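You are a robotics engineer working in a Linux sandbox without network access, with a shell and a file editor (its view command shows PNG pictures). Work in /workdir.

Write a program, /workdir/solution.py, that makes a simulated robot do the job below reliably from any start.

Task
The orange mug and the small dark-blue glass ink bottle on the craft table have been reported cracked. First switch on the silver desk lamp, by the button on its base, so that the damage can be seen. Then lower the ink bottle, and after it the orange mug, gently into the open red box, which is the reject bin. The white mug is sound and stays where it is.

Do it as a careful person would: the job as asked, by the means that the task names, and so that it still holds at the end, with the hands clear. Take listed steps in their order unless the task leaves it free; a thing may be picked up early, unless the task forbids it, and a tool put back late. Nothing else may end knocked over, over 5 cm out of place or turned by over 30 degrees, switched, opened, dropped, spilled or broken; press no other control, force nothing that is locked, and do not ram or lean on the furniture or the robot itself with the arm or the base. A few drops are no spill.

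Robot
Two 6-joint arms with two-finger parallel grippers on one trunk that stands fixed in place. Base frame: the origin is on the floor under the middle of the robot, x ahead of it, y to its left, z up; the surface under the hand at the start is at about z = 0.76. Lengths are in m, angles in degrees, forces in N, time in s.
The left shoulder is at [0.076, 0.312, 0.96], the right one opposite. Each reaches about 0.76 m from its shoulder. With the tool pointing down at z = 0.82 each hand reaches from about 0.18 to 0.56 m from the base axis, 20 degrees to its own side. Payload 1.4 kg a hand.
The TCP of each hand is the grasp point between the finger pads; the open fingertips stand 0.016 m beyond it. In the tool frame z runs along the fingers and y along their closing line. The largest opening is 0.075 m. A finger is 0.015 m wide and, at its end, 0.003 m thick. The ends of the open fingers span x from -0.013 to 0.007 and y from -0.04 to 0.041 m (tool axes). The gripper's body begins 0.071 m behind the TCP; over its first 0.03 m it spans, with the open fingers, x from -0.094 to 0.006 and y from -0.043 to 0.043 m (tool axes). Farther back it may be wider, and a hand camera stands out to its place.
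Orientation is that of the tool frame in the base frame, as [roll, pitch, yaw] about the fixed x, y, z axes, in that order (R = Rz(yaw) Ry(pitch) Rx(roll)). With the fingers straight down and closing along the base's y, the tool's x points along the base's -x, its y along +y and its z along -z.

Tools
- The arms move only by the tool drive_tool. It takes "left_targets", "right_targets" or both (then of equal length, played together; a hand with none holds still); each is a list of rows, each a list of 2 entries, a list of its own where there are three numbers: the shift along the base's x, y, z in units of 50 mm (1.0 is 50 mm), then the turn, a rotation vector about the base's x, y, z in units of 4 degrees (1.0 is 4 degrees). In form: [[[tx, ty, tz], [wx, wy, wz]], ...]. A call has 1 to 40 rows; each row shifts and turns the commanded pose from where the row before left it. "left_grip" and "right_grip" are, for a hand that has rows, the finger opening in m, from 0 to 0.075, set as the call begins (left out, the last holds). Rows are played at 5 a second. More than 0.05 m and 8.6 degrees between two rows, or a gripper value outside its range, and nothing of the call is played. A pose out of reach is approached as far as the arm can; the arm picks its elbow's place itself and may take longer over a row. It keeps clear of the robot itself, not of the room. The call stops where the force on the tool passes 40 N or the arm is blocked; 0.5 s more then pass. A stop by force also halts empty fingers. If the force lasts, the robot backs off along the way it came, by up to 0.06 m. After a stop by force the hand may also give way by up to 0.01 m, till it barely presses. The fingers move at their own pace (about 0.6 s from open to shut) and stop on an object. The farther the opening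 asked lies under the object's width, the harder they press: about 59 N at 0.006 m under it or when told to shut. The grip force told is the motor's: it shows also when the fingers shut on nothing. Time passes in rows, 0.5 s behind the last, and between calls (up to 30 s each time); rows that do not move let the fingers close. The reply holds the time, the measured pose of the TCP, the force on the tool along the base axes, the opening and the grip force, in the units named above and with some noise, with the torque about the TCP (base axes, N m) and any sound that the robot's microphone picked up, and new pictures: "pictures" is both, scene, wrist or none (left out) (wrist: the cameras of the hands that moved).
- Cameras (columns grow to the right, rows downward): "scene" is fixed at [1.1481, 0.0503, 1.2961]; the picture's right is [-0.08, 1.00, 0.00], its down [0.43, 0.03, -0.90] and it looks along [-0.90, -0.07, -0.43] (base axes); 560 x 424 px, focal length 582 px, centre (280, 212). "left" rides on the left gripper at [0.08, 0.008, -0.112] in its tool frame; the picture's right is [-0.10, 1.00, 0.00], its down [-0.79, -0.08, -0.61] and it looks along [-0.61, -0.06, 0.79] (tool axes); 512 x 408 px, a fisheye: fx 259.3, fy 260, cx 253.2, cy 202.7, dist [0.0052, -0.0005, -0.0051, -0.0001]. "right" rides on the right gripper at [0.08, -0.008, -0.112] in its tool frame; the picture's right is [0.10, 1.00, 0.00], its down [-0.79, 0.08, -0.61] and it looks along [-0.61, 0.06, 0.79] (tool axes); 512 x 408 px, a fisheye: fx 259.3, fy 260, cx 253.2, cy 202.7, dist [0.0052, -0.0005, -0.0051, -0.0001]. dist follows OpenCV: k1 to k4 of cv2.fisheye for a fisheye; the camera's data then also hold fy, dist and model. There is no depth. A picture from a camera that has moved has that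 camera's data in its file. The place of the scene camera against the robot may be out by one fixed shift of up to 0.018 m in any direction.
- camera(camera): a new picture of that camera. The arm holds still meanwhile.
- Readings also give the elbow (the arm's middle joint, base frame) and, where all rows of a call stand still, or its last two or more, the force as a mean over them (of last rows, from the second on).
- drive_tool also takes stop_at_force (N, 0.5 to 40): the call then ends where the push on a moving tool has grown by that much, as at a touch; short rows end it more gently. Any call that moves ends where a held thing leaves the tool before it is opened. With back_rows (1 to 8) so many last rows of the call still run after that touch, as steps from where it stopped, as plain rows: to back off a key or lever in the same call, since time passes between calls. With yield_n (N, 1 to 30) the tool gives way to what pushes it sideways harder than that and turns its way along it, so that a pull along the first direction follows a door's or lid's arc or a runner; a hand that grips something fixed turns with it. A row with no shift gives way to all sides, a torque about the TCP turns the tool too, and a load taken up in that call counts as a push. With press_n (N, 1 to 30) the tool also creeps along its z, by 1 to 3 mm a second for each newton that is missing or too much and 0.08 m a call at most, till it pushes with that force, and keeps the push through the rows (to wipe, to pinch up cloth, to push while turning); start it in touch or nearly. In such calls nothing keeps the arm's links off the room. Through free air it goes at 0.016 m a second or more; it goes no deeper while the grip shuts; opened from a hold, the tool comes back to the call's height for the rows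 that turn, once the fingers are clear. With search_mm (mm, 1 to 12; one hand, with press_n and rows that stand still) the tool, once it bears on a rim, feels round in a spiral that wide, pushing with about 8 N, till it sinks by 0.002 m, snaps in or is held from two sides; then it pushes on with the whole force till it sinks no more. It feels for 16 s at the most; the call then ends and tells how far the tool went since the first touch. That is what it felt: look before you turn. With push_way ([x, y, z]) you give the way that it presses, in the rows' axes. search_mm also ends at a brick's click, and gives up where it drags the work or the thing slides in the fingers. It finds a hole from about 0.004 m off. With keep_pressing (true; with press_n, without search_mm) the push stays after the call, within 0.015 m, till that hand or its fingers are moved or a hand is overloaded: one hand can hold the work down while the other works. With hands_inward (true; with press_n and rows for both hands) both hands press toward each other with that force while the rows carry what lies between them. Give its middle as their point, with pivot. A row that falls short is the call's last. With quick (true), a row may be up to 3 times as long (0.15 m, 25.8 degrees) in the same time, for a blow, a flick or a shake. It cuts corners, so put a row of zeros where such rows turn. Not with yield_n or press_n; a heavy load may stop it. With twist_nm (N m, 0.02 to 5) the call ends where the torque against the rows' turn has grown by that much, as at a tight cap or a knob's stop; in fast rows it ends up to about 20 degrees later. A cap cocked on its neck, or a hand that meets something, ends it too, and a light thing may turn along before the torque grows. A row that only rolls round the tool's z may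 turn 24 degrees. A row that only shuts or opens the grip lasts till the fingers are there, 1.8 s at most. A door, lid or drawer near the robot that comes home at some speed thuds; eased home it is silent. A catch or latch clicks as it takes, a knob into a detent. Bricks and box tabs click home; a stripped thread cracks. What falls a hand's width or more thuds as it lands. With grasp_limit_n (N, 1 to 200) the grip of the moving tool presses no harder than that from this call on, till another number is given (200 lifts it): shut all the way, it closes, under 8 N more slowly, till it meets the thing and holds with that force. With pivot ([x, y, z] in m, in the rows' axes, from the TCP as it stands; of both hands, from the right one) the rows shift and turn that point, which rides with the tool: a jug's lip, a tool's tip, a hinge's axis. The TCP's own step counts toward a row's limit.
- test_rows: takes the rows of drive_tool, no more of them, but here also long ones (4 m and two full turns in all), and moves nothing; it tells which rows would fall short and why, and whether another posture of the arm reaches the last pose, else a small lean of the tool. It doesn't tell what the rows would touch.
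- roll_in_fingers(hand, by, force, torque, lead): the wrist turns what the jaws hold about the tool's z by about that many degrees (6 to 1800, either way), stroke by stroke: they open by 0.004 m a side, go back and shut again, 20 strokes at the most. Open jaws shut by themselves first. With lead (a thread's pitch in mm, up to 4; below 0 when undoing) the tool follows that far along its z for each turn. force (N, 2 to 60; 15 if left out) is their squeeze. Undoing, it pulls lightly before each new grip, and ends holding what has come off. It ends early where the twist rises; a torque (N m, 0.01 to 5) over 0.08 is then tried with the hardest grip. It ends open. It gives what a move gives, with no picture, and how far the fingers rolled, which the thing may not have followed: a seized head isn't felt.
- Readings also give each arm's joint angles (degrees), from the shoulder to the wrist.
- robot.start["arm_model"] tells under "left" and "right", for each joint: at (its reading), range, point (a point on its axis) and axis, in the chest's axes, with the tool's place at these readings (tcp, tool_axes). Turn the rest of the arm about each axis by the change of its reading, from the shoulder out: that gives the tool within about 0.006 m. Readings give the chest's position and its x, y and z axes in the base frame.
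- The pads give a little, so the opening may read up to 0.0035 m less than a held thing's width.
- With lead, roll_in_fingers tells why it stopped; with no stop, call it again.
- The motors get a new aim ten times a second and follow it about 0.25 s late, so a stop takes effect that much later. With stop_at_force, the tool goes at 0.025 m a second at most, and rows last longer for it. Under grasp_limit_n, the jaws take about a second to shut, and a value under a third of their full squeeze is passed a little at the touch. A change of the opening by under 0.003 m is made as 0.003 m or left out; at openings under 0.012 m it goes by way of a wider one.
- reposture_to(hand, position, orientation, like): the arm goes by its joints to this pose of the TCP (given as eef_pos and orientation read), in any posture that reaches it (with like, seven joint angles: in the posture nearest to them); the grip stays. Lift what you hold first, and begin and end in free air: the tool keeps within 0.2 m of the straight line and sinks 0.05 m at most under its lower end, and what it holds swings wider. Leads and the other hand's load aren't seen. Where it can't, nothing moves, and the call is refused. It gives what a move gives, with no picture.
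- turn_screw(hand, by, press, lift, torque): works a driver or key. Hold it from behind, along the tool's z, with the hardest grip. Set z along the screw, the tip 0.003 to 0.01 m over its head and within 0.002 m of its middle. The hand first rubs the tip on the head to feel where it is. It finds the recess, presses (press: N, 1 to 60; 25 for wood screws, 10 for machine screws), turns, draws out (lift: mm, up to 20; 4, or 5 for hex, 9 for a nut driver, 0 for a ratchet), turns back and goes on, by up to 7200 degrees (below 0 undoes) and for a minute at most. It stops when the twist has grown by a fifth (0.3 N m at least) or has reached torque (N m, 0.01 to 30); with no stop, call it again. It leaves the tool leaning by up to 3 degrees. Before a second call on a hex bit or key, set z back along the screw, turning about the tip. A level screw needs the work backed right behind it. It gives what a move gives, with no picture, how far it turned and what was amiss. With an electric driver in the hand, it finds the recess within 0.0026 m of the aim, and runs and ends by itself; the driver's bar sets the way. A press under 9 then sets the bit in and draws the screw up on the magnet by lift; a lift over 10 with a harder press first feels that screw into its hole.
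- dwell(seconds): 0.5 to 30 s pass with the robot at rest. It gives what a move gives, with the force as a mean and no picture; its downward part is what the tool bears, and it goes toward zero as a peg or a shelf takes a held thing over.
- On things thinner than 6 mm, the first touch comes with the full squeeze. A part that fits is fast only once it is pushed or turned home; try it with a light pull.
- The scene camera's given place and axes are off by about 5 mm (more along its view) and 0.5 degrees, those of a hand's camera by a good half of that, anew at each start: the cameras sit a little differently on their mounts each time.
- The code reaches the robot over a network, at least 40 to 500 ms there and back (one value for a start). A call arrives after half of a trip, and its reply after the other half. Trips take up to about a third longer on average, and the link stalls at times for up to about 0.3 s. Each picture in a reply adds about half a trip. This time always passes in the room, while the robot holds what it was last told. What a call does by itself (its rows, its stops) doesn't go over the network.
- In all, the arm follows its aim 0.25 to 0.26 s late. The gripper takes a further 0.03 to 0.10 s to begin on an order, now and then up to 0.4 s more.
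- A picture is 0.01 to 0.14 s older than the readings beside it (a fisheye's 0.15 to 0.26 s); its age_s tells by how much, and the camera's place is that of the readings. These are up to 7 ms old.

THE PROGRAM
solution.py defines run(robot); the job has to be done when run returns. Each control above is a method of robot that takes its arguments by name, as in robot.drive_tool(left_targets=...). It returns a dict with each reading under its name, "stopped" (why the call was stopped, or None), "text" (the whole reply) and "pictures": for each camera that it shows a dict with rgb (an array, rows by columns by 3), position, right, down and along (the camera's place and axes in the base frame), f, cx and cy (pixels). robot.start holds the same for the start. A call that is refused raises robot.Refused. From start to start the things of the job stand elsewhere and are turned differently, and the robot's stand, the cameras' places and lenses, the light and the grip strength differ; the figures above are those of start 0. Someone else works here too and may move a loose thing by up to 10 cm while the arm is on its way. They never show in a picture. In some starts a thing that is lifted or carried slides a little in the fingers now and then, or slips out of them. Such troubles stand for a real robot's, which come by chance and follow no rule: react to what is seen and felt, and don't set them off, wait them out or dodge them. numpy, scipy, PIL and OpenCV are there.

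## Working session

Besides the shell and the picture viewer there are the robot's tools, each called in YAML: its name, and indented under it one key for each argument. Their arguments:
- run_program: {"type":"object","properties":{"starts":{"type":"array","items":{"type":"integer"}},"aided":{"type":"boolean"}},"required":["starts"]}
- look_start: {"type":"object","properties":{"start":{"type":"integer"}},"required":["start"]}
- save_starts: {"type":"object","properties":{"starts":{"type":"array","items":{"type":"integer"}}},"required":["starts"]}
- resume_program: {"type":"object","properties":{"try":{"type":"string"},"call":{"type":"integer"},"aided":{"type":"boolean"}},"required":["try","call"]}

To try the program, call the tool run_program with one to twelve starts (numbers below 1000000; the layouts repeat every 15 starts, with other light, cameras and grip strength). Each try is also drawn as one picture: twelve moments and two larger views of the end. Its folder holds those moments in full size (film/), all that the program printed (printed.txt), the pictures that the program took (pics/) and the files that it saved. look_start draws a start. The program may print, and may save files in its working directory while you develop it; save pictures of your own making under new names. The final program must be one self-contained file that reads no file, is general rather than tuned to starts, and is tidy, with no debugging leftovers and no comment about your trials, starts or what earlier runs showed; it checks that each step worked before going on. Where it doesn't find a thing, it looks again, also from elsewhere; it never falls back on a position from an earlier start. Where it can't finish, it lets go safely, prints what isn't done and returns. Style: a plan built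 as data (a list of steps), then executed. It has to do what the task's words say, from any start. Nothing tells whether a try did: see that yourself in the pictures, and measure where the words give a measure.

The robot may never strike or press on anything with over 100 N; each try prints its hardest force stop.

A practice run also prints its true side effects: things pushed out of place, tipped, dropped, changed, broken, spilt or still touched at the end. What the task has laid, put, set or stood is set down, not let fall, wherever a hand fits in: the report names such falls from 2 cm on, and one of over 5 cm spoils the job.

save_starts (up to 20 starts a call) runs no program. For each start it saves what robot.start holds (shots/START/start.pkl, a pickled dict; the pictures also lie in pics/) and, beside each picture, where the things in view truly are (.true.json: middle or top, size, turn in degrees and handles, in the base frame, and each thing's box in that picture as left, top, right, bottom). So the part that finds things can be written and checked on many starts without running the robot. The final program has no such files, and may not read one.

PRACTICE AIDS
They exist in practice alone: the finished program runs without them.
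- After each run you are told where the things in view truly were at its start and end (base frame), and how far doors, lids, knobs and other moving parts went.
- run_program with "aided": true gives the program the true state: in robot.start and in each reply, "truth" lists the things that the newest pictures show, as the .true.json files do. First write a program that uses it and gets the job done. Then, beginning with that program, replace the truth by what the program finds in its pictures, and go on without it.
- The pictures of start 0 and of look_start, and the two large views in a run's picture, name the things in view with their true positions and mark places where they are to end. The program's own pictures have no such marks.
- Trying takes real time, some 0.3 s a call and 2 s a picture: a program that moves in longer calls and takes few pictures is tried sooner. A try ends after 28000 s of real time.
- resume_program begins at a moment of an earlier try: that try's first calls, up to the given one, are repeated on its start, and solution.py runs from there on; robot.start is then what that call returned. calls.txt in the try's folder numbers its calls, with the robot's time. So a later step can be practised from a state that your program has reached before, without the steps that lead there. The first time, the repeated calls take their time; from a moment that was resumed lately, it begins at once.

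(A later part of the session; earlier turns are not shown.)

```bash
cd /workdir; cat src/c_arm.py src/e_plan.py
```

```text
# ---------------------------------------------------------------- one arm

OUT_OF_REACH = "hand out of reach"
EMPTY_GAP = {"bottle": 0.02, "mug": 0.002}  # under its thinnest part


class Arm:
    """An arm's readings, kinematics and motions. Poses given to it are true poses: `error` is
    the step from the read pose of the tool to the true one."""

    FRICTION = np.array([0.25, 0.55, 0.55, 0.4, 0.42, 0.3]) * DEG  # how far joints trail their aim
    STIFFNESS = np.array([80, 80, 80, 10, 10, 10])  # N m to the radian
    STRAIGHTEST_ELBOW = 24 * DEG

    def __init__(self, robot, side):
        self.robot, self.side = robot, side
        start = robot.start
        model = start["arm_model"][side]
        chest = Pose(np.array(start["chest axes"], float).T, np.array(start["chest position"], float))
        self.live = [k for k, (low, high) in enumerate(model["range"]) if high > low]
        self.rest = np.array(model["at"])[self.live] * DEG
        self.limits = np.array(model["range"])[self.live].T * DEG
        self.limits[0, 2] = self.STRAIGHTEST_ELBOW
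        self.pivots = chest.points(np.array(model["point"])[self.live])
        self.hinges = unit(np.array(model["axis"])[self.live] @ chest.axes.T)
        tool = Rotation.from_matrix(np.array(model["tool_axes"]).T).as_matrix()
        self.rest_tool = chest @ Pose(tool, np.array(model["tcp"]))
        self.error = np.zeros(6)
        self.held, self.hold = None, None  # the thing in the fingers and its pose in the tool's frame
        self.sag = self.bare_sag = np.zeros(6)  # how far joints rest from their aim, friction apart
        self.sag_gain = 0.5
        self.clicks = 0
        self.read(start)
        self.command = self.reading
        self.stated_mount = self.mount = self.reading.inverse() @ camera_pose(start["pictures"][side])

    def read(self, reply):
        angles = Rotation.from_euler("xyz", reply[self.side + "_orientation"], degrees=True)
        self.reading = Pose(angles.as_matrix(), np.array(reply[self.side + "_eef_pos"], float))
        self.joints = np.array(reply[self.side + "_joint angles"])[self.live] * DEG
        self.gap, self.squeeze = reply[self.side + "_finger_gap"], reply[self.side + "_grasp_force"]

    def listen(self, reply):
        self.clicks += sum(line.count("click") for line in reply["text"].splitlines() if line.startswith("heard"))

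    @property
    def pose(self):
        return self.reading.moved(self.error)

    def outward(self, point):
        """The heading from the shoulder to a point."""
        return bearing(point - self.pivots[0])

    def forward(self, joints):
        """The tool's pose and the joints' points and axes."""
        chain = Pose(np.eye(3), np.zeros(3))
        points, axes = [], []
        for k, (pivot, hinge) in enumerate(zip(self.pivots, self.hinges)):
            swing = turn(np.multiply.outer(joints[..., k] - self.rest[k], hinge))
            chain = chain @ Pose(swing, pivot - swing @ pivot)
            points.append(chain.point(pivot))
            axes.append(chain.axes @ hinge)
        return chain @ self.rest_tool, np.stack(points, -2), np.stack(axes, -2)

    def solve(self, goal, rounds=16):
        """Joint angles for poses as read, and by how much they miss."""
        joints = np.broadcast_to(self.joints, goal.origin.shape[:-1] + (6,))
        for _ in range(rounds):
            tool, points, axes = self.forward(joints)
            twist = 0.5 * np.cross(tool.axes, goal.axes, axis=-2).sum(axis=-1)
            miss = np.concatenate([0.2 * twist, goal.origin - tool.origin], -1)
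            slopes = np.concatenate([0.2 * axes, np.cross(axes, tool.origin[..., None, :] - points)], -1)
            normal = slopes @ np.swapaxes(slopes, -1, -2) + 1e-4 * np.eye(6)
            change = np.linalg.solve(normal, slopes @ miss[..., None])[..., 0]
            change /= np.maximum(1, np.abs(change).max(axis=-1, keepdims=True) / 0.5)
            joints = np.clip(joints + change, *self.limits)
        return joints, np.linalg.norm(miss, axis=-1)

    def drive(self, aims, grip=None, pause=2, **options):
        """Play a list of commanded poses, then pause for some rows. Gives the reason for a stop."""
        aims = [self.command] + aims + (aims[-1:] or [self.command]) * pause
        if grip is not None:
            options[self.side + "_grip"] = float(np.clip(grip, 0, OPEN))
        for first in range(0, len(aims) - 1, 40):
            part = aims[first:first + 41]
            steps = [a.step_to(b) for a, b in zip(part, part[1:])]
            rows = [[(s[3:] / 0.05).tolist(), (s[:3] / (4 * DEG)).tolist()] for s in steps]
            reply = self.robot.drive_tool(**{self.side + "_targets": rows}, **options)
            self.read(reply)
            self.listen(reply)
            stop = reply["stopped"] or (OUT_OF_REACH if OUT_OF_REACH in reply["text"] else None)
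            self.command = self.reading if stop else part[-1]
            if self.held and (self.gap < EMPTY_GAP[self.held] or self.squeeze < 4 or "left the tool" in (stop or "")):
                self.report_slip()
            if stop:
                return stop
        return None

    def report_slip(self):
        """The load has moved in the fingers: let them close up, and tell whether they still have it."""
        name, self.held = self.held, None
        for _ in range(8):
            gap = self.gap
            self.drive([], pause=3)
            if self.gap < EMPTY_GAP[name] or (abs(self.gap - gap) < 0.001 and self.squeeze > 4):
                break
        if self.gap >= EMPTY_GAP[name]:
            self.held = name
            raise Trouble(f"the {name} slid in the fingers")
        self.unload()
        raise Trouble(f"the {name} slipped out of the fingers")

    @staticmethod
    def line(start, end, pace):
        """Poses from start to end that ease in and out; pace is the mean length of a row."""
        step = start.step_to(end)
        count = int(extent(step) / pace) + 1
        return [start.moved(step * (1 - np.cos(np.pi * (k + 1) / count)) / 2) for k in range(count)]

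    def led(self, pose, joints, lead):
        """The aim that lies beyond a pose by these joint angles."""
        return pose.moved(self.forward(joints)[0].step_to(self.forward(joints + lead)[0]))

    def move(self, goal, pace=0.01, **options):
        """Go straight to a pose, with each joint's aim leading by its friction and its sag."""
        aim = goal.moved(-self.error)
        step = self.reading.step_to(aim)
        step *= min(1, 0.03 / (extent(step) + 1e-9))
        marks = [self.reading, self.reading.moved(step), aim.moved(-step), aim, self.command]
        now, early, late, wanted, pulled = self.solve(stack(marks))[0]
        ways = [np.sign(change) * (np.abs(change) > 0.1 * DEG) for change in (early - now, wanted - late)]
        slack = np.clip(pulled - now - self.sag, -self.FRICTION, self.FRICTION)
        first, last = (self.sag + np.where(way, way * self.FRICTION, slack) for way in ways)
        start, end = self.led(self.reading, now, first), self.led(aim, wanted, last)
        stop = self.drive(self.line(self.command, start, 0.015) + self.line(start, end, pace), **options)
        if not stop:
            short = wanted - self.solve(self.reading)[0]
            self.sag = self.sag + np.where(ways[1], self.sag_gain * np.clip(short, -3 * DEG, 3 * DEG), 0)
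            self.sag_gain = max(0.25, self.sag_gain * 0.65)
        return stop

    def settle(self, goal, within):
        """Move to a pose and take out what is left over, unless something is in the way."""
        for attempt in range(3):
            if self.distance(goal) < within or (attempt and self.distance(goal) > 0.02):
                break
            stop = self.move(goal)
            if stop:
                return stop
        return None

    def push(self, point, force):
        """Bear straight down with a point of the tool, by bending each joint's spring for its
        share of the force. Gives how far the point sank."""
        joints = self.solve(self.reading)[0]
        tool, pivots, hinges = self.forward(joints)
        torques = np.cross(hinges, tool.point(point) - pivots) @ -UP * force
        lead = self.sag + torques / self.STIFFNESS + np.tanh(torques / 0.1) * self.FRICTION
        height = self.reading.point(point)[2]
        self.drive(self.line(self.command, self.led(self.reading, joints, lead), 0.008))
        return height - self.reading.point(point)[2]

    def load(self, name, hold):
        self.held, self.hold, self.bare_sag, self.sag_gain = name, hold, self.sag, 0.9

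    def unload(self):
        self.held, self.sag = None, self.bare_sag

    def grip(self, gap, **options):
        self.drive([], grip=gap, pause=6, **options)

    def distance(self, goal):
        return np.linalg.norm(goal.origin - self.pose.origin)

    def view(self):
        """A new picture, and the tool's read pose that goes with it."""
        reply = self.robot.camera(camera=self.side)
        self.listen(reply)
        picture = reply["pictures"][self.side]
        return View(picture, self.mount.inverse(), self.gap), camera_pose(picture) @ self.stated_mount.inverse()

    def calibrate_mount(self):
        """Find where the camera truly sits, from the open fingertips in its picture."""
        view, _ = self.view()
        tips = [("dark", finger(side, self.gap, [0.016, 0.0])) for side in (-1, 1)]
        tool = self.stated_mount.inverse()
        shift, _, (met,), _ = view.fit(np.zeros(3), np.eye(3) * 0.003 ** 2, lambda x: [tool.shifted(x)],
                                       [(tips, np.zeros(view.size, bool))], [8, 5, 3, 2])
        if met > 0.45:
            self.mount = tool.shifted(shift).inverse()
        return met > 0.45


# ---------------------------------------------------------------- choosing poses

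# The ways to take a thing that stands or lies, best first. The pads close on a point that is `along`
# the thing's x, `aside` of it along the closing line, and at a height. Headings count from the thing's
# x if it lies, else from the way the arm reaches. `gaps` bound the opening of a good hold.
Grip = namedtuple("Grip", "opening along aside height headings leans hover gaps")
ROUND, STEEP, SLANTED = np.arange(-60, 70, 10) * DEG, np.arange(10, 42, 4) * DEG, np.arange(20, 58, 4) * DEG
GRIPS = {
    ("bottle", False): [Grip(OPEN, 0, 0, 0.026, ROUND, STEEP, 0.06, (0.044, 0.057)),
                        Grip(0.063, 0, 0, 0.026, ROUND * 2, STEEP, 0.06, (0.044, 0.057))],
    ("bottle", True): [Grip(0.066, -0.011, 0, 0.018, [0, np.pi], STEEP, 0.055, (0.044, 0.057)),
                       Grip(OPEN, 0, 0, 0.025, [np.pi / 2, -np.pi / 2], STEEP, 0.05, (0.062, 0.073))],
    ("mug", False): [Grip(0.038, 0, 0.029, 0.069, ROUND, SLANTED, 0.045, (0.002, 0.022))],
    ("mug", True): [Grip(OPEN, 0, 0, 0.034, [0, np.pi], STEEP, 0.055, (0.06, 0.073))],
}
SQUEEZE = {"bottle": 20, "mug": 60}
PAD = np.array([-0.004, 0.0, 0.008])

# The lamp above its base as (start, end, radius), with y the way that its arm points.
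LAMP_TURN = -147.4 * DEG
LAMP_RODS = [([0, 0, 0.03], [0, -0.048, 0.285], 0.018), ([0, -0.02, 0.07], [0, -0.04, 0.17], 0.008),
             ([0, -0.048, 0.285], [0, 0.17, 0.425], 0.018), ([0, 0.185, 0.43], [0, 0.2, 0.39], 0.035),
             ([0, 0.222, 0.345], [0, 0.215, 0.36], 0.07)]
STAND_MIDDLE, STAND_HALF = np.array([0.0, 0.0, 0.84]), np.array([0.163, 0.435, 0.031])


def to_rod(points, start, end, radius):
    axis = np.subtract(end, start)
    share = np.clip((points - start) @ axis / (axis @ axis), 0, 1)
    return np.linalg.norm(points - start - share[..., None] * axis, axis=-1) - radius


def to_solid(*outsides):
    """Distance to a solid, from the distances beyond each of its pairs of faces."""
    outsides = np.stack(outsides)
    return np.linalg.norm(np.maximum(outsides, 0), axis=0) + np.minimum(outsides.max(axis=0), 0)


def to_thing(name, points):
    """Distance to a thing from points in its frame. "handle" is the mug's handle alone."""
    x, y, z = np.moveaxis(points, -1, 0)
    if name == "box":
        wall = to_solid(np.abs(x) - BOX_HALF, np.abs(y) - BOX_HALF) + BOX_WALL / 2
        return to_solid(np.abs(wall) - BOX_WALL / 2, z - BOX_HEIGHT)
    if name == "bottle":
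        return np.minimum(to_solid(np.hypot(x, y) - BOTTLE_RADIUS, z - 0.05),
                          to_solid(np.hypot(x, y) - 0.016, z - BOTTLE_HEIGHT))
    if name == "lamp":
        points = points @ yawed(LAMP_TURN)
        return np.min([to_rod(points, *r) for r in LAMP_RODS], axis=0)
    if name == "lamp base":
        return to_solid(np.hypot(x, y) - 0.085, z - 0.025)
    handle = to_solid(np.abs(x - 0.054) - 0.02, np.abs(y) - 0.006, z - 0.081)
    return handle if name == "handle" else np.minimum(handle, to_solid(np.hypot(x, y) - MUG_RADIUS, z - MUG_HEIGHT))


def balls(points, radius):
    return np.c_[points, np.full(len(points), radius)]


def hand_balls(gap):
    """The hand as balls (x, y, z, radius) in the tool's frame."""
    fingers = [finger(side, gap, [0.016, 0.004, -0.008, -0.02, -0.032, -0.044, -0.056, -0.07], 4) for side in (-1, 1)]
    return np.vstack([balls(np.vstack(fingers), 0.0),
                      balls(grid([-0.08, -0.044, -0.008], [-0.05, -0.025, 0, 0.025, 0.05], [-0.085]), 0.016),
                      balls(grid([-0.044, -0.075], [0], [-0.115, -0.15, -0.18]), 0.034),
                      balls(grid([0.0, 0.025, 0.05, 0.07], [0], [-0.13]), 0.014),
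                      balls(grid([0.093], [-0.008, 0.008], [-0.128]), 0.02)])


def load_balls(name):
    """A carried thing as balls in its own frame."""
    if name == "bottle":
        return balls(lathe((BOTTLE_RADIUS, 0), (BOTTLE_RADIUS, 0.04), (0.0155, BOTTLE_HEIGHT), sides=16), 0.0)
    return np.vstack([balls(lathe(*[(MUG_RADIUS, z) for z in (0, 0.04, 0.07, MUG_HEIGHT)], sides=20), 0.0),
                      balls(HANDLE, 0.006)])


def clearance(scene, arm, poses, gap, at=None):
    """For tool poses, the least room round the hand, its load and the forearm, and the least
    room of a joint to its limits (a millimetre to the degree). at names the thing being worked on."""
    aims = Pose(turn(-arm.error[:3]) @ poses.axes, poses.origin - arm.error[3:])
    joints, miss = arm.solve(aims)
    slack = np.minimum(joints - arm.limits[0], arm.limits[1] - joints).min(axis=-1) / DEG * 0.001 - 3 * miss
    hand = hand_balls(gap)
    if arm.held:
        load = load_balls(arm.held)
        hand = np.vstack([hand, np.c_[arm.hold.points(load[:, :3]), load[:, 3]]])
    links = arm.forward(joints)[1]
    forearm = [links[:, 3] + share * (links[:, 2] - links[:, 3]) for share in (0, 0.2, 0.4, 0.6)]
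    points = np.concatenate([poses.points(hand[:, :3]), np.stack(forearm, 1)], axis=1)
    room = np.minimum(to_solid(*np.moveaxis(np.abs(points - STAND_MIDDLE) - STAND_HALF, -1, 0)),
                      points[..., 2] - TABLE + 0.03)
    for name in scene.known - {arm.held}:
        local = scene.pose(name).inverse().points(points)
        solids = {"lamp": ["lamp", "lamp base"]}.get(name, [name])
        if name == at:
            solids = {"lamp": ["lamp"], "mug": ["handle"] * (not scene.lies(name))}.get(name, [])
        for solid in solids:
            room = np.minimum(room, to_thing(solid, local))
    return (room - np.r_[hand[:, 3], [0.042] * 4]).min(axis=-1), slack


def best_pose(scene, arm, poses, gap, rise, merit, at=None, enough=0.02):
    """The pose with the most room, there and on the way down to it, plus merit; and its room."""
    room, slack = clearance(scene, arm, poses, gap, at)
    score = np.minimum(room, enough) + 0.5 * np.minimum(slack, 0.025) + merit
    short = np.argsort(-score)[:150]
    room_above, slack_above = clearance(scene, arm, poses.pick(short).shifted(rise * UP), gap, at)
    room = np.minimum(np.minimum(room[short], room_above), 10 * slack[short] + 0.002)
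    away = np.array([np.linalg.norm(arm.pose.step_to(poses.pick(k)) * [0.1, 0.1, 0.1, 1, 1, 0]) for k in short])
    score = np.minimum(room, enough) + 0.5 * np.minimum(np.minimum(slack[short], slack_above + 0.01), 0.025)
    best = np.argmax(score + merit[short] - 0.004 * np.tanh(away / 0.015))
    return poses.pick(short[best]), room[best]


def choose_press(scene, arm):
    button = scene.pose("lamp").point(BUTTON)
    turns, leans = grid(np.arange(-70, 80, 10) * DEG, np.arange(20, 45, 5) * DEG).T
    axes = tool_axes(np.round(arm.outward(button), 1) + turns, leans)
    merit = -0.01 * np.abs(turns) - 0.02 * leans
    return best_pose(scene, arm, Pose(axes, button - axes @ FINGERTIP), 0.0, 0.04, merit, "lamp", 0.035)


def choose_grasp(scene, arm, name, grip):
    middle = scene.spot(name).point([grip.along, 0, grip.height])
    outward = np.round(arm.outward(middle), 1)
    headings, leans, asides = grid(grip.headings, grip.leans, np.unique([-grip.aside, grip.aside])).T
    headings = headings + (scene.place(name)[2] if scene.lies(name) else outward)
    ahead = 0.03 * (leans - 21 * DEG) * (asides != 0)  # centres a slanted finger inside the mug
    axes = tool_axes(headings, leans)
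    poses = Pose(axes, Pose(yawed(headings), middle).point(np.c_[ahead, asides, 0 * ahead]) - axes @ PAD)
    merit = -0.006 * np.abs(wrapped(headings - outward)) - 0.015 * leans
    return best_pose(scene, arm, poses, grip.opening, grip.hover, merit, name)


def choose_grip(scene, arm, name):
    """The first way to take a thing that leaves the hand room, else the one with the most; and its room."""
    grips = GRIPS[name, scene.lies(name)]
    rooms = [choose_grasp(scene, arm, name, grip)[1] for grip in grips]
    best = np.argmax(np.minimum(rooms, 0.004))
    return grips[best], rooms[best]


def load_spot(scene, arm):
    """The frame that the load would rest on, in the tool's frame."""
    return arm.hold @ scene.posture(arm.held).inverse()


def levelled(scene, arm):
    """The tool's pose, at heading 0, relative to the spot that its load rests level on."""
    spot = load_spot(scene, arm)
    axes = turn(np.cross((arm.pose @ spot).axes[:, 2], UP)) @ arm.pose.axes
    axes = yawed(-bearing(np.cross(axes[:, 1], UP))) @ axes
    return Pose(axes, -axes @ spot.origin)


def choose_spot(scene, arm):
    """Where to set the load down in the box; the bottle leaves as much room as it can for the mug."""
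    box = scene.pose("box")
    spots = np.arange(-0.042, 0.043, 0.007)
    options = grid(spots, spots, np.arange(-180, 180, 10) * DEG)
    turns = wrapped(scene.place("box")[2] + options[:, 2] - arm.outward(box.origin))
    options, turns = options[np.abs(turns) < 75 * DEG], turns[np.abs(turns) < 75 * DEG]
    feet = box.points(np.c_[options[:, :2], np.full(len(options), BOX_WALL)])
    poses = Pose(yawed(arm.outward(box.origin) + turns), feet) @ levelled(scene, arm)
    merit = -0.002 * np.abs(turns)
    if arm.held == "bottle":
        merit += 0.25 * np.linalg.norm(np.abs(options[:, :2]) + 0.03, axis=1)
    return best_pose(scene, arm, poses, release_gap(arm), 0.04, merit, enough=0.016)


def release_gap(arm):
    return min(OPEN, arm.gap + (0.012 if arm.held == "bottle" else 0.016))


def choose_route(scene, arm, goal, at=None):
    """Waypoints to a pose: straight if there is room, else by way of higher or nearer places."""
    start = arm.pose
    step = start.step_to(goal)
    back = -yawed(arm.outward(start.origin + step[3:] / 2))[:, 0]
    routes = [[goal]]
    for share, turned, up, near in grid([0, 0.5, 1], [0, 0.5, 1], [-0.06, 0, 0.05, 0.1], [0, 0.05, 0.1]):
        via = start.moved(np.r_[step[:3] * turned, step[3:] * share + up * UP + near * back])
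        if via.origin[2] > min(start.origin[2], goal.origin[2]) - 0.001:
            routes.append([via, goal])

    def judge(route):
        legs = list(zip([start] + route, route))
        poses = [a.moved(a.step_to(b) * share) for a, b in legs for share in np.linspace(0, 1, 9)]
        room, slack = clearance(scene, arm, stack(poses), arm.gap, at)
        wanted = np.minimum(0.025, np.linspace(room[0], room[-1], len(room)))
        lack = np.max(wanted - room) + np.max(np.minimum(0.003, min(slack[0], slack[-1])) - slack).clip(0)
        return max(lack, 0), sum(np.linalg.norm(b.origin - a.origin) for a, b in legs)

    if judge(routes[0])[0] < 0.004:
        return routes[0]
    return min(routes, key=lambda route: np.dot(judge(route), [1, 0.03]))
```

```bash
cd /workdir; cat src/f_job.py src/z_debug.py; cat build.sh; ls dev
```

```text
# ---------------------------------------------------------------- the steps

# Places to look from: position, heading and lean.
LOOKOUTS = {
    "left": [((0.27, 0.25, 0.97), -15, 36), ((0.26, 0.33, 0.97), -30, 36), ((0.27, 0.19, 1.0), 0, 32)],
    "right": [((0.23, -0.19, 1.05), 5, 14), ((0.33, -0.08, 1.03), 15, 25), ((0.26, -0.07, 1.05), 30, 15),
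              ((0.38, -0.24, 1.03), 35, 28), ((0.33, -0.26, 1.04), -10, 20), ((0.42, -0.12, 1.04), 15, 22)],
}
BOX_LOOKOUTS = [(0, 0.05), (40, 0.03), (-40, 0.03), (0, 0.1)]  # turn, and distance short of the middle
ABOVE_THINGS = TABLE + 0.15
CARRY_HEIGHT = BOX_HEIGHT + 0.03


class Job:
    def __init__(self, robot):
        self.left, self.right = Arm(robot, "left"), Arm(robot, "right")
        self.scene = Scene()
        self.taken_from = self.dark_glow = None
        self.lowered = set()

    def travel(self, arm, goal, at=None, **options):
        for pose in choose_route(self.scene, arm, goal, at):
            stop = arm.move(pose, 0.018 if arm.held else 0.028, **options)
            if stop and stop != OUT_OF_REACH:
                raise Trouble(f"the {arm.side} hand was stopped on its way: {stop}")

    def rise(self, arm, height=ABOVE_THINGS):
        """Straight up clear of the things, and toward the shoulder where the reach is short."""
        for _ in range(4):
            left = height - arm.pose.origin[2]
            if left < 0.012:
                return
            back = -yawed(arm.outward(arm.pose.origin))[:, 0]
            shifts = min(left, 0.05) * UP + np.outer(np.arange(0, 0.06, 0.005), back)
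            poses = Pose(np.repeat(arm.pose.axes[None], len(shifts), 0), arm.pose.origin + shifts)
            slack = clearance(self.scene, arm, poses, arm.gap)[1]
            straight = np.argmax(slack > min(0.008, slack.max() - 0.001))
            if straight == 0 and left > 0.05:
                top = arm.pose.shifted(left * UP)
                if clearance(self.scene, arm, Pose(top.axes[None], top.origin[None]), arm.gap)[1][0] > 0.008:
                    arm.move(top)
                    continue
            arm.move(poses.pick(straight))

    def descend(self, arm, goal):
        """Go down to a pose in short stages, so that anything in the way is met softly."""
        start = arm.pose
        step = start.step_to(goal)
        count = int(abs(step[5]) / 0.032) + 1
        for k in range(count):
            stage = start.moved(step * (k + 1) / count)
            if arm.move(stage) or arm.pose.origin[2] > stage.origin[2] + 0.011:
                raise Trouble(f"something is in the way of the {arm.side} hand")

    def lookouts(self, arm):
        return [Pose(tool_axes(heading * DEG, lean * DEG), np.array(position))
                for position, heading, lean in LOOKOUTS[arm.side]]

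    def box_lookouts(self):
        middle = self.scene.spot("box").origin
        heading = self.right.outward(middle)
        return [Pose(tool_axes(heading + turned * DEG, 14 * DEG), middle + 0.22 * UP - back * yawed(heading)[:, 0])
                for turned, back in BOX_LOOKOUTS]

    def look_from(self, arm, pose):
        self.rise(arm)
        self.travel(arm, pose, grip=None if arm.held else OPEN)
        return self.scene.look(arm)

    def seek(self, names):
        """Look from one place after another until these things have been seen."""
        for arm, missing in ((self.right, set(names) - {"lamp"}), (self.left, set(names) & {"lamp"})):
            poses = self.lookouts(arm)
            if arm is self.right and "box" in self.scene.known:
                poses[2:2] = self.box_lookouts()
            for pose in poses:
                if missing:
                    missing -= self.look_from(arm, pose)
            if missing:
                raise Trouble("cannot find the " + " or the ".join(sorted(missing)))

    def survey(self):
        uncalibrated = [arm for arm in (self.left, self.right) if not arm.calibrate_mount()]
        seen = set()
        for arm, number in ((self.right, 0), (self.right, 1), (self.left, 0)):
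            seen |= self.look_from(arm, self.lookouts(arm)[number])
            if arm in uncalibrated and arm.calibrate_mount():
                uncalibrated.remove(arm)
        self.seek(set(SHAPES) - seen)

    def home_in(self, arm, name, choose, stages, gap):
        """Come near the pose that choose() gives, through stages of (up, back, tolerance), looking
        and choosing anew at each, and beginning again if the thing has moved."""
        (goal, room), stage = choose(), 0
        for _ in range(len(stages) + 6):
            if room < -0.02:
                raise Trouble(f"the hand cannot get at the {name}")
            up, back, tolerance = stages[stage]
            offset = up * UP - back * yawed(arm.outward(goal.origin))[:, 0]
            if arm.distance(goal.shifted(offset)) > 0.08 or stage == 0:
                self.travel(arm, goal.shifted(offset), grip=gap)
            elif arm.settle(goal.shifted(offset), 0.004):
                self.rise(arm)
                stage = 0
                continue
            if name not in self.scene.look(arm):
                raise Trouble(f"the {name} is not where it was")
            old, (goal, room) = goal, choose()
            change = np.linalg.norm(old.step_to(goal) * [0.05, 0.05, 0.05, 1, 1, 1])
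            if change > 0.025 and stage:
                self.rise(arm, goal.origin[2] + stages[0][0])
                goal, room, stage = old, 0, 0
            elif change < tolerance:
                stage += 1
                if stage == len(stages):
                    if room < 0.001:
                        raise Trouble(f"there is no room for the hand at the {name}")
                    return goal
        raise Trouble(f"the hand does not come to rest over the {name}")

    def lamp_glow(self):
        """How much warmer the table is toward the lamp's head than beside its foot, taken in strips
        so that the fringe of a glaring pool counts; and whether there is such a glare."""
        arm = self.left
        view, reading = arm.view()
        lamp = self.scene.pose("lamp") @ Pose(yawed(LAMP_TURN), np.zeros(3))
        spots = grid(np.arange(-0.18, 0.18, 0.005), np.arange(-0.0975, 0.16, 0.005), [0])
        pixels = view.project(((reading.moved(arm.error) @ arm.mount).inverse() @ lamp).points(spots))
        red, blue = (sample(view.rgb[..., c], pixels) + 1 for c in (0, 2))
        bare = sample((~view.blind).astype(np.float32), pixels) > 0.99
        bare &= (np.linalg.norm(spots, axis=1) > 0.1) & (lamp.points(spots)[:, 0] < lamp.origin[0] + 0.02)

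        def colour(low, high):
            strip = bare & (low < spots[:, 1]) & (spots[:, 1] < high)
            if np.count_nonzero(strip) < 8:
                return None
            strip &= blue >= np.median(blue[strip])
            return np.median(np.log(red / blue)[strip]), np.median(blue[strip])

        plain = colour(-0.1, -0.04)
        pool = [colour(low, low + 0.02) for low in np.arange(0, 0.15, 0.02)]
        pool = [strip for strip in pool if plain and strip and strip[1] > 0.7 * plain[1]]
        if len(pool) < 3:
            raise Trouble("cannot see the table by the lamp")
        warmth, brightness = np.max(pool, axis=0)
        return warmth - plain[0], brightness > 250

    def lamp_is_lit(self):
        """Each click turns the lamp on or off, so after an odd number less light will do as proof."""
        glow, glare = self.lamp_glow()
        if self.dark_glow is None:
            self.dark_glow = glow if self.left.clicks == 0 else 0.0
        print("      glow", round(glow, 3), glare, self.left.clicks)
        if self.left.clicks % 2:
            return glare or glow > self.dark_glow + 0.025
        return glow > self.dark_glow + 0.07

    def press(self, goal, hardest):
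        """Set the fingertip on the button and push harder until it clicks."""
        arm = self.left
        clicks = arm.clicks
        arm.settle(goal.shifted(0.008 * UP), 0.003)
        sag = arm.sag
        arm.move(goal, 0.004)
        arm.sag = sag
        for force in (2, 2, 4, 8, 13, 19, 26, 34):
            astray = np.linalg.norm((arm.pose.point(FINGERTIP) - goal.point(FINGERTIP))[:2]) > 0.012
            if arm.clicks > clicks or force > hardest or astray:
                break
            arm.push(FINGERTIP, force)
        arm.push(FINGERTIP, 0)

    def switch_on_lamp(self):
        arm, scene = self.left, self.scene
        self.rise(arm)
        for hardest in (13, 26, 34):
            goal = self.home_in(arm, "lamp", lambda: choose_press(scene, arm),
                                [(0.12, 0.1, 0.025), (0.06, 0.02, 0.01), (0.025, 0.0, 0.003)], 0.0)
            if self.lamp_is_lit():
                return
            over = arm.pose
            self.press(goal, hardest)
            arm.move(over)
            if self.lamp_is_lit():
                return
        raise Trouble("the lamp stays dark")

    def park_left(self):
        arm = self.left
        self.rise(arm)
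        position = arm.pivots[0] * [1, 1, 0] + [0.2, 0.1, 0.98]
        self.travel(arm, Pose(tool_axes(15 * DEG, 20 * DEG), position))

    def take(self, name):
        arm, scene = self.right, self.scene
        grip, lies = choose_grip(scene, arm, name)[0], scene.lies(name)

        def choose():
            if scene.lies(name) != lies:
                raise Trouble(f"the {name} is another way up than it seemed")
            return choose_grasp(scene, arm, name, grip)

        stages = [(grip.hover + 0.045, 0.04, 0.025), (grip.hover, 0.0, 0.005)]
        goal = self.home_in(arm, name, choose, stages, grip.opening)
        relative = scene.spot(name).origin - goal.origin
        self.descend(arm, goal)
        for _ in range(4):
            arm.settle(goal, 0.004)
            if name not in scene.look(arm) or scene.lies(name) != lies:
                raise Trouble(f"the {name} is not between the fingers")
            goal = Pose(goal.axes, scene.spot(name).origin - relative)
            off = goal.origin - arm.pose.origin
            if np.linalg.norm(off) < 0.005:
                break
            if np.linalg.norm(off[:2]) > 0.012:
                raise Trouble(f"the {name} has moved")
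        else:
            raise Trouble(f"the fingers do not get round the {name}")
        arm.grip(0.0, grasp_limit_n=SQUEEZE[name])
        if not grip.gaps[0] < arm.gap < grip.gaps[1]:
            arm.grip(grip.opening)
            raise Trouble(f"the fingers did not close on the {name}")
        self.taken_from = arm.pose
        arm.load(name, arm.pose.inverse() @ scene.pose(name))
        scene.known.discard(name)
        scene.loosen(arm.side, [0.5 * DEG] * 3 + [0.003] * 3)
        self.lift()
        scene.look(arm)

    def foot_height(self):
        """How far the load's lowest point is above the table."""
        arm = self.right
        return (arm.pose @ arm.hold).points(load_balls(arm.held)[:, :3])[:, 2].min() - TABLE

    def lift(self):
        self.rise(self.right, self.right.pose.origin[2] - self.foot_height() + CARRY_HEIGHT)

    def set_down(self, level):
        """Lower the load until it is felt to rest at this height, then let go and rise."""
        arm = self.right
        spot = load_spot(self.scene, arm)
        arm.move(arm.pose.shifted((level - self.foot_height()) * UP), 0.004)
        laden, arm.sag = arm.sag, arm.bare_sag
        for _ in range(4):
            if arm.push(spot.origin, 2.5) < 0.003:
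                break
        if self.foot_height() > level + 0.012:
            arm.sag = laden
            raise Trouble(f"something is in the way of the {arm.held}")
        arm.push(spot.origin, 0)
        self.scene.put(arm.held, arm.pose @ spot, 0.01)
        gap = release_gap(arm)
        arm.unload()
        arm.grip(gap)
        self.rise(arm)

    def lower_into_box(self):
        arm, scene = self.right, self.scene
        stages = [(BOX_HEIGHT + 0.04, 0.03, 0.025), (BOX_HEIGHT + 0.015, 0.0, 0.005)]
        goal = self.home_in(arm, "box", lambda: choose_spot(scene, arm), stages, None)
        box = scene.pose("box")
        self.descend(arm, goal.shifted(0.018 * UP))
        arm.settle(goal.shifted(0.018 * UP), 0.005)
        if "box" in scene.look(arm, follow=False) and np.linalg.norm(scene.pose("box").origin - box.origin) > 0.012:
            raise Trouble("the box has moved")
        self.set_down(BOX_WALL)

    def inspect_box(self, names):
        """Look into the box from above until these things have been seen in it."""
        missing = set(names)
        for number in range(len(BOX_LOOKOUTS)):
            if missing:
                missing -= set(filter(self.scene.in_box, self.look_from(self.right, self.box_lookouts()[number])))
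        if missing:
            raise Trouble("not seen in the box: the " + " and the ".join(sorted(missing)))

    def put_in_box(self, name):
        arm, scene = self.right, self.scene
        if not scene.in_box(name):
            self.lowered.discard(name)
        if name not in self.lowered:
            if scene.in_box(name) and choose_grip(scene, arm, name)[1] < 0.001:
                print(f"The {name} has fallen into the box where the fingers cannot get at it.")
            else:
                if not arm.held:
                    self.take(name)
                self.lower_into_box()
            self.lowered.add(name)
        self.inspect_box(self.lowered)

    def clear_hands(self):
        self.rise(self.right)
        self.travel(self.right, self.lookouts(self.right)[0])

    def recover(self, names):
        """After trouble: get clear and look at the things anew. They may have fallen over."""
        arm, scene = self.right, self.scene
        scene.may_lie |= (set(names) | self.lowered) & set(LYING)
        self.rise(self.left)
        seen = set()
        if arm.held:
            self.lift()
            seen = scene.look(arm) | {arm.held}
            self.lift()
        self.seek(set(names) - seen)

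    def let_go(self):
        """Set the load down where it was taken from."""
        arm = self.right
        if arm.held:
            self.lift()
            self.travel(arm, Pose(self.taken_from.axes, np.r_[self.taken_from.origin[:2], arm.pose.origin[2]]))
            arm.move(arm.pose.shifted((0.02 - self.foot_height()) * UP))
            self.set_down(0.0)


Step = namedtuple("Step", "task action arguments needs")
PLAN = [
    Step("find the things on the table", Job.survey, (), ()),
    Step("switch on the desk lamp", Job.switch_on_lamp, (), ("lamp",)),
    Step("take the left hand clear", Job.park_left, (), ()),
    Step("lower the ink bottle into the red box", Job.put_in_box, ("bottle",), ("bottle", "box")),
    Step("lower the orange mug into the red box", Job.put_in_box, ("mug",), ("mug", "box")),
    Step("take the right hand clear", Job.clear_hands, (), ()),
]
TRIES = 7


def run(robot):
    job = Job(robot)
    for number, step in enumerate(PLAN):
        for attempt in range(TRIES):
            try:
                if attempt:
                    job.recover(step.needs)
                step.action(job, *step.arguments)
                print("Done:", step.task)
                break
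            except (Trouble, robot.Refused) as trouble:
                print(f"Trouble ({step.task}): {trouble}")
        else:
            print("Not done:", "; ".join(s.task for s in PLAN[number:]))
            try:
                job.let_go()
            except (Trouble, robot.Refused) as trouble:
                print(f"Trouble (let go): {trouble}")
            return


# ---- debug hooks (development only)
import copy, pickle, time, builtins
def print(*a, **k):
    with open("log.txt", "a") as f: builtins.print(*a, **k, file=f)
    if str(a[0]).startswith(("Trouble", "Not done")): builtins.print(*a, **k)
_DBG = dict(truth={}, looks=[], n=0)
def _true_places():
    T = _DBG["truth"]; P = {}
    for n, k in (("box", "open gift box"), ("mug", "gift mug"), ("bottle", "blue ink bottle")):
        if k in T:
            t = T[k]; a = t["yaw"] * DEG; c = np.array(t["centre"])
            if n == "mug" and t["tilt"] < 45: c = c - 0.0195 * np.array([np.cos(a), np.sin(a), 0])
            P[n] = np.r_[c[:2], a, c[2] - {"box": .04, "mug": .045, "bottle": .034}[n], t["tilt"]]
    if "desk lamp switch" in T and "desk lamp" in T:
        a = T["desk lamp"]["yaw"] * DEG + np.arctan2(-0.03, 0.047); b = np.array(T["desk lamp switch"]["centre"])
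        P["lamp"] = np.r_[(b - yawed(a) @ BUTTON)[:2], a, TABLE, 0]
    return P
class _Robot:
    def __init__(s, r):
        s.r, s.start, s.Refused = r, r.start, r.Refused; s.note(r.start)
    def note(s, rep):
        for t in rep.get("truth") or []: _DBG["truth"][t["name"]] = t
    def camera(s, **k):
        rep = s.r.camera(**k); _DBG["n"] += 1; _DBG["cam"] = _DBG.get("cam", 0) + 1; s.note(rep); _DBG["pic"] = rep["pictures"][k["camera"]]; return rep
    def drive_tool(s, **k):
        rep = s.r.drive_tool(**k); _DBG["n"] += 1; s.note(rep); _DBG["rep"] = rep; return rep
_drive, _look, _run, _best = Arm.drive, Scene.look, run, best_pose
def _d(self, aims, grip=None, pause=2, **o):
    import sys
    who = [sys._getframe(i).f_code.co_name for i in (1, 2, 3)]; goal = sys._getframe(1).f_locals.get("goal"); stop = "?"
    try:
        stop = _drive(self, aims, grip, pause, **o); return stop
    finally:
        r = _DBG["rep"]; heard = [l for l in r["text"].split("\n") if l.startswith("heard")]
        off = "" if goal is None else "off %s" % ((self.pose.origin - goal.origin) * 1000).round(1)
        print(f"#{_DBG['n']} t={r['clock']} {self.side[0]} {'<'.join(who)} at {self.pose.origin.round(3)} {off} gap {self.gap} sq {self.squeeze} F {r[self.side + '_force']} q3 {self.joints[2] / DEG:.0f} sag {(self.sag[1:4] / DEG).round(1)}",
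              "foot %.1f" % ((((self.pose @ self.hold).points(load_balls(self.held)[:, :3])[:, 2].min()) - TABLE) * 1000) if self.held else "", (r["stopped"] or stop or "")[:75], *heard)
def _l(self, arm, **k):
    snap = copy.deepcopy(self.__dict__), {a: copy.deepcopy(b) for a, b in arm.__dict__.items() if a != "robot"}
    t0 = time.process_time(); seen = _look(self, arm, **k); P = _true_places(); out = []
    for n in sorted(seen):
        if n == arm.held:
            p = arm.pose @ arm.hold; e = p.origin - (P[n][[0, 1, 3]] if n in P else 0)
            out.append(f"HELD {n} {(e * 1000).round(0)} tilt {np.arccos(min(1, p.axes[2, 2])) / DEG:.0f}/{P[n][4] if n in P else ''} in tool {(arm.hold.origin * 1000).round(0)}")
        elif n in P:
            e = self.place(n)[:3] - P[n][:3]; per = {"box": np.pi / 2, "bottle": 1e-9}.get(n, 2 * np.pi)
            out.append(f"{n}({e[0] * 1000:.0f},{e[1] * 1000:.0f},{((e[2] + per / 2) % per - per / 2) / DEG:.0f})" + (f"TILT{P[n][4]}" if P[n][4] > 3 else "") + (f"LIES{(self.place(n)[:3] * [1000, 1000, 1 / DEG]).round(0)}" if self.lies(n) else ""))
        else: out.append(f"{n}{(self.place(n) * [1000, 1000, 1 / DEG, 1]).round(0)}")
    for n, p in P.items():
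        old = _DBG.setdefault("old", {}).get(n)
        if old is not None and n != arm.held and np.linalg.norm(old[:2] - p[:2]) > 0.0025: out.append(f"TRULYMOVED {n} {((p - old)[:2] * 1000).round(0)} {(p - old)[2] / DEG:.0f}deg")
        _DBG["old"][n] = p
    print(f"#{_DBG['n']}   LOOK {arm.side[0]} err {(arm.error[:3] / DEG).round(1)} {(arm.error[3:] * 1000).round(0)}", *out, f"{time.process_time() - t0:.1f}s")
    pickle.dump(dict(scene=snap[0], arm=snap[1], k=k, pic=_DBG["pic"], truth=P, raw=copy.deepcopy(_DBG["truth"])) if 0 else dict(scene=snap[0], arm={a: (tuple(b) if isinstance(b, Pose) else b) for a, b in snap[1].items()}, k=k, pic={a: b for a, b in _DBG["pic"].items() if a != "rgb"}, truth=P, cam=_DBG["cam"]), open(f"look{_DBG['n']:03d}.pkl", "wb"))
    return seen
def best_pose(scene, arm, poses, *a, **k):
    t0 = time.process_time(); p, room = _best(scene, arm, poses, *a, **k)
    print(f"      plan {p.origin.round(3)} heading {bearing(np.cross(p.axes[:, 1], UP)) / DEG:.0f} lean {np.arccos(-p.axes[2, 2]) / DEG:.0f} room {room * 1000:.0f} {time.process_time() - t0:.1f}s"); return p, room
_grip = Arm.grip
def _g(self, gap, **o):
    def note(tag):
        _DBG["robot"].camera(camera="scene"); P = _true_places()
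        print("      TRUE", tag, *[f"{n} {(p[[0, 1, 3]] * 1000).round(0)} tilt {p[4]}" for n, p in P.items() if n != "lamp"])
    if _DBG["truth"] and gap > 0: note("before release")
    _grip(self, gap, **o)
    if _DBG["truth"] and gap > 0: note("after")
Arm.drive, Scene.look, Arm.grip = _d, _l, _g
def run(robot):
    _DBG['robot'] = _Robot(robot); _run(_DBG['robot'])
#!/bin/bash
cd /workdir; cat src/[a-f]_*.py > dev/clean.py
if [ "$1" = final ]; then cp dev/clean.py solution.py; else cat dev/clean.py src/z_debug.py > solution.py; fi
python3 -c "import ast;ast.parse(open('solution.py').read())"; wc -l solution.py
base.pkl
brief.py
calib.py
camerr.py
clean.py
col.py
common.py
dims.py
ed.py
exp_joint.py
exp_k.py
exp_press.py
exp_slip.py
exp_sync.py
fake.py
fric.py
g.png
glow.pkl
glowdata.py
grip_view.py
kin.py
lamp_view.py
m_left_0.png
m_left_1.png
m_left_2.png
m_right_0.png
m_right_1.png
m_right_2.png
m_scene_0.png
m_scene_1.png
m_scene_2.png
mont.py
pj.py
replay.py
seq.py
sheet.py
src_v1
stand.py
t1.py
t_all.py
t_first.py
t_g2.py
t_g3.py
t_glow.py
t_lamp.py
t_met.py
t_plan.py
t_press.py
t_rad.py
t_zoom.py
tab.py
tips.py
v2.pkl
v2l.pkl
v3.pkl
v3l.pkl
```

```bash
cd /workdir/dev; cat t_met.py replay.py t_all.py ed.py brief.py
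```

```text
import sys
from replay import *
_fit=View.fit; _edges=View.edges; _find=Scene.find; _fl=Scene.find_lamp; _s=Scene.search
def fit(s,*a,**k):
    r=_fit(s,*a,**k); print("   met",np.round(r[2],2), r[3]); return r
E=[]
def edges(s,*a):
    r=_edges(s,*a); E.append((len(r[0]),r[3])); return r
def find(s,v,c,n,*a):
    r=_find(s,v,c,n,*a); print('   find',n,r); return r
def fl(s,*a):
    r=_fl(s,*a); print('   lamp',r); return r
def se(s,v,c,n,*a):
    r=_s(s,v,c,n,*a); print('      search',n,'%.2f'%r[0],r[1].round(3),'%.2f'%r[2]); return r
View.fit,View.edges,Scene.find,Scene.find_lamp,Scene.search=fit,edges,find,fl,se
for a in [a for a in sys.argv[1:] if a[0]!='-']:
    r,ks=a.split(':')
    for k in ks.split(','):
        sc,arm,d=load(glob.glob(f'/workdir/runs/{r}/look{int(k):03d}.pkl')[0]); print(r,k); sc.may_lie|={'bottle','mug'} if '-l' in sys.argv else set(); seen=sc.look(arm,**d['k']); print(errors(sc,seen,d['truth'],arm))
import sys, pickle, glob, copy, os, numpy as np, cv2
sys.path.insert(0, '/workdir/dev')
from clean import *
import clean
class Cam:
    def __init__(s, pic, side): s.p = {'pictures': {side: pic}, 'text': ''}
    def camera(s, camera): return s.p
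def load(path):
    d = pickle.load(open(path, 'rb')); run = os.path.dirname(path)
    files = [f for f in sorted(glob.glob(run + '/pics/*.png')) if not os.path.basename(f).startswith('000_')]
    f = files[d['cam'] - 1]; assert d['arm']['side'] in f, (f, path)
    pic = dict(d['pic'], rgb=cv2.imread(f)[..., ::-1].copy())
    sc = Scene(); fresh = sc.state, sc.spread; sc.__dict__.update(d['scene'])
    if len(sc.state) == 24:
        ix = np.array([k for k in range(28) if k < 12 or k % 4 != 3])
        fresh[0][ix] = sc.state; fresh[1][np.ix_(ix, ix)] = sc.spread; sc.state, sc.spread = fresh
    arm = Arm.__new__(Arm); arm.__dict__.update({a: Pose(*b) if isinstance(b, tuple) and len(b) == 2 else b for a, b in d['arm'].items()})
    arm.robot = Cam(pic, arm.side); arm.__dict__.setdefault('clicks', 0)
    return sc, arm, d
def errors(sc, seen, P, arm):
    out = {}
    for n in sorted(seen):
        if n != arm.held and n in P:
            e = sc.place(n)[:3] - P[n][:3]; per = {"box": np.pi / 2, "bottle": 1e-9}.get(n, 2 * np.pi)
            out[n] = (round(e[0] * 1000), round(e[1] * 1000), round(((e[2] + per / 2) % per - per / 2) / DEG)) + (('LIES', round(sc.place(n)[2] / DEG)) if sc.lies(n) else ())
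        else: out[n] = 'held' if n == arm.held else tuple((sc.place(n) * [1000, 1000, 1 / DEG, 1]).round().astype(int).tolist())
    return out
def overlay(sc, arm, view, reading, seen):
    im = view.rgb.astype(np.uint8)[..., ::-1].copy(); cam = reading.moved(arm.error) @ arm.mount
    for n in SHAPES:
        if n == arm.held: pose = arm.mount.inverse() @ arm.hold
        elif n in sc.known: pose = cam.inverse() @ sc.pose(n)
        else: continue
        for o in view.paint(SHAPES[n], pose)[1]:
            for p in view.project(o)[::2]: cv2.circle(im, tuple(np.round(np.clip(p, -9, 999)).astype(int)), 0, (0, 255, 0) if n in seen else (255, 0, 255), -1)
    m = np.zeros_like(im); m[:] = 200
    for k, c in (('spot', (150, 220, 150)), ('dark', (40, 40, 40)), ('blue', (255, 0, 0)), ('red', (0, 0, 220)), ('orange', (0, 165, 255))):
        if k in view.masks: m[view.masks[k] > 0.5] = c
    m[view.blind] = m[view.blind] // 2 + 100
    return im, m
if __name__ == '__main__':
    tiles = []; masks = '-n' not in sys.argv
    for a in [a for a in sys.argv[1:] if a[0] != '-']:
        r, ks = a.split(':')
        for k in ks.split(','):
            path = glob.glob(f'/workdir/runs/{r}/look{int(k):03d}.pkl')[0]
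            sc, arm, d = load(path); sc.may_lie |= {'bottle', 'mug'} if '-l' in sys.argv else set(); seen = sc.look(arm, **d['k']); print(r, k, errors(sc, seen, d['truth'], arm))
            im, m = overlay(sc, arm, *arm.view(), seen); cv2.putText(im, f'{r} {k}', (5, 400), 0, 0.45, (0, 255, 255))
            tiles += [im, m] if masks else [im]
    cols = 4 if masks else 3
    tiles += [tiles[0] * 0] * (-len(tiles) % cols)
    cv2.imwrite('/workdir/dev/g.png', np.vstack([np.hstack(tiles[i:i + cols]) for i in range(0, len(tiles), cols)]))
# replay all looks, store results for comparison between versions
import sys, pickle
from replay import *
from multiprocessing import Pool
def one(path):
    try: sc, arm, d = load(path)
    except Exception as e: return path, None
    if '-l' in sys.argv: sc.may_lie |= {'bottle', 'mug'}
    seen = sc.look(arm, **d['k'])
    return path, {n: (np.r_[arm.hold.origin, 0] if n == arm.held else sc.place(n).copy()) for n in seen}
if __name__ == '__main__':
    a = [x for x in sys.argv[1:] if x[0] != '-']
    paths = sorted(sum([glob.glob(f'/workdir/runs/{g}/look*.pkl') for g in a[2:]], []))
    with Pool(2) as p: R = dict(p.map(one, paths))
    pickle.dump(R, open(a[0] + '.pkl', 'wb'))
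    if a[1] != 'none':
        O = pickle.load(open(a[1] + '.pkl', 'rb')); n = 0
        for k in R:
            if R[k] is None or not O.get(k): continue
            out = [f'+{x}' for x in R[k] if x not in O[k]] + [f'-{x}' for x in O[k] if x not in R[k]]
            out += [f'{x}~{((R[k][x] - O[k][x]) * [1000, 1000, 57, 1]).round(0)}' for x in R[k] if x in O[k] and (np.abs((R[k][x] - O[k][x])[:2]).max() > 0.003 or R[k][x][3] != O[k][x][3])]
            if out: print(k.split('/')[3][1:].replace('_start', '_') + ':' + k[-7:-4], *out, end=' | '); n += 1
        print('\n', n, 'of', len(R))
def edit(p, *pairs):
    s=open(p).read()
    for a,b in pairs:
        assert s.count(a)==1,(p,a,s.count(a))
        s=s.replace(a,b)
    open(p,'w').write(s)
def between(p, a, b, new):
    s=open(p).read(); i=s.index(a); j=s.index(b,i) if b else len(s)
    open(p,'w').write(s[:i]+new+s[j:])
import sys, glob, re
for r in sys.argv[1:]:
  for run in sorted(glob.glob(f'/workdir/runs/{r}')):
    print('==', run.split('/')[-1]); last = ''
    for l in open(run + ('/log.txt' if glob.glob(run + '/log.txt') else '/printed.txt')):
        l = l.rstrip()
        if re.search('Trouble|TRULYMOVED [a-z]+ .[^]]*[0-9][0-9]|Not done|stopped|reach|not seen|Error|TILT|left the|thud|crack', l) or ('heard' in l and 'click' not in l): print('  ', last if not l.startswith('#') else '', re.sub(r'err \[.*?\] \[.*?\]|F \[.*?\]|sag \[.*?\]', '', l)[:190])
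        if l.startswith('#'): last = l.split()[0]
```

```bash
cd /workdir; ./build.sh; cd dev; OMP_NUM_THREADS=1 python3 t_met.py 013_start101:81 014_start200:74 014_start207:26 014_start211:10; OMP_NUM_THREADS=1 python3 replay.py 013_start101:81 014_start200:74 014_start207:26 014_start211:10
```

```text
1470 solution.py
013_start101 81
      search box 0.93 [ 0.445 -0.263  0.262  0.   ] 0.65
   find box (np.float32(0.93121624), array([ 0.44549819, -0.2631332 ,  0.26176531,  0.        ]))
      search mug 0.89 [ 0.471 -0.219 -0.892  0.   ] 0.97
   find mug (np.float32(0.89447564), array([ 0.47089021, -0.21948469, -0.89231998,  0.        ]))
      search bottle 0.89 [ 0.413 -0.265  0.074  0.   ] 0.98
   find bottle (np.float32(0.892898), array([ 0.41289614, -0.26535959,  0.0736745 ,  0.        ]))
   met [0.99 0.   0.96] [189  71  57]
   met [0.99 0.96] [190  57]
{'bottle': (3, -4, 0), 'box': (3, -4, 0)}
014_start200 74
      search box 0.90 [ 0.316 -0.172  0.057  0.   ] 0.63
   find box (np.float32(0.89901525), array([ 0.31628374, -0.17191798,  0.05737776,  0.        ]))
      search mug 0.89 [ 0.351 -0.145 -1.076  0.   ] 0.99
   find mug (np.float32(0.8866873), array([ 0.35080416, -0.14484862, -1.07563528,  0.        ]))
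      search bottle 0.89 [ 0.277 -0.19  -1.881  0.   ] 0.97
   find bottle (np.float32(0.88551277), array([ 0.27697796, -0.18974908, -1.88129087,  0.        ]))
   met [0.98 0.05 0.81] [212  77  58]
   met [0.98 0.81] [212  58]
{'bottle': (268, -190, -108, 0), 'box': (308, -172, 4, 0)}
014_start207 26
      search box 0.99 [ 0.448 -0.151 -0.608  0.   ] 0.90
   find box (np.float32(0.9894012), array([ 0.44816262, -0.15146106, -0.60838473,  0.        ]))
      search mug 0.92 [0.525 0.027 6.213 0.   ] 0.99
   find mug (np.float32(0.9231426), array([0.52511846, 0.02691526, 6.21337214, 0.        ]))
      search bottle 0.76 [0.428 0.058 0.026 0.   ] 1.00
   find bottle (np.float32(0.7626422), array([0.42820942, 0.0579812 , 0.02608489, 0.        ]))
   met [0.97 0.92 0.96] [155  99 101]
{'bottle': (426, 55, 1, 0), 'box': (445, -151, -35, 0), 'mug': (512, 25, 356, 0)}
014_start211 10
      search box 0.96 [ 0.456 -0.268 -0.075  0.   ] 0.98
   find box (np.float32(0.9560221), array([ 0.45555772, -0.26750365, -0.07490793,  0.        ]))
      search mug 0.84 [0.512 0.01  0.    0.   ] 0.51
   find mug (np.float32(0.83816797), array([0.51154357, 0.00982556, 0.        , 0.        ]))
      search bottle 0.77 [ 0.387 -0.011  0.051  0.   ] 1.00
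   find bottle (np.float32(0.76790833), array([ 0.38670454, -0.01084069,  0.05131483,  0.        ]))
   lamp (1.0, array([0.46387545, 0.13936103, 2.58200446, 0.        ]))
   met [0.96 0.69 1.   0.94] [ 96  48  59 119]
{'bottle': (377, 5, 3, 0), 'box': (440, -233, -4, 0), 'lamp': (456, 145, 148, 0), 'mug': (497, 25, 0, 0)}
013_start101 81 {'bottle': (3, -4, 0), 'box': (3, -4, 0)}
014_start200 74 {'bottle': (268, -190, -108, 0), 'box': (308, -172, 4, 0)}
014_start207 26 {'bottle': (426, 55, 1, 0), 'box': (445, -151, -35, 0), 'mug': (512, 25, 356, 0)}
014_start211 10 {'bottle': (377, 5, 3, 0), 'box': (440, -233, -4, 0), 'lamp': (456, 145, 148, 0), 'mug': (497, 25, 0, 0)}
```

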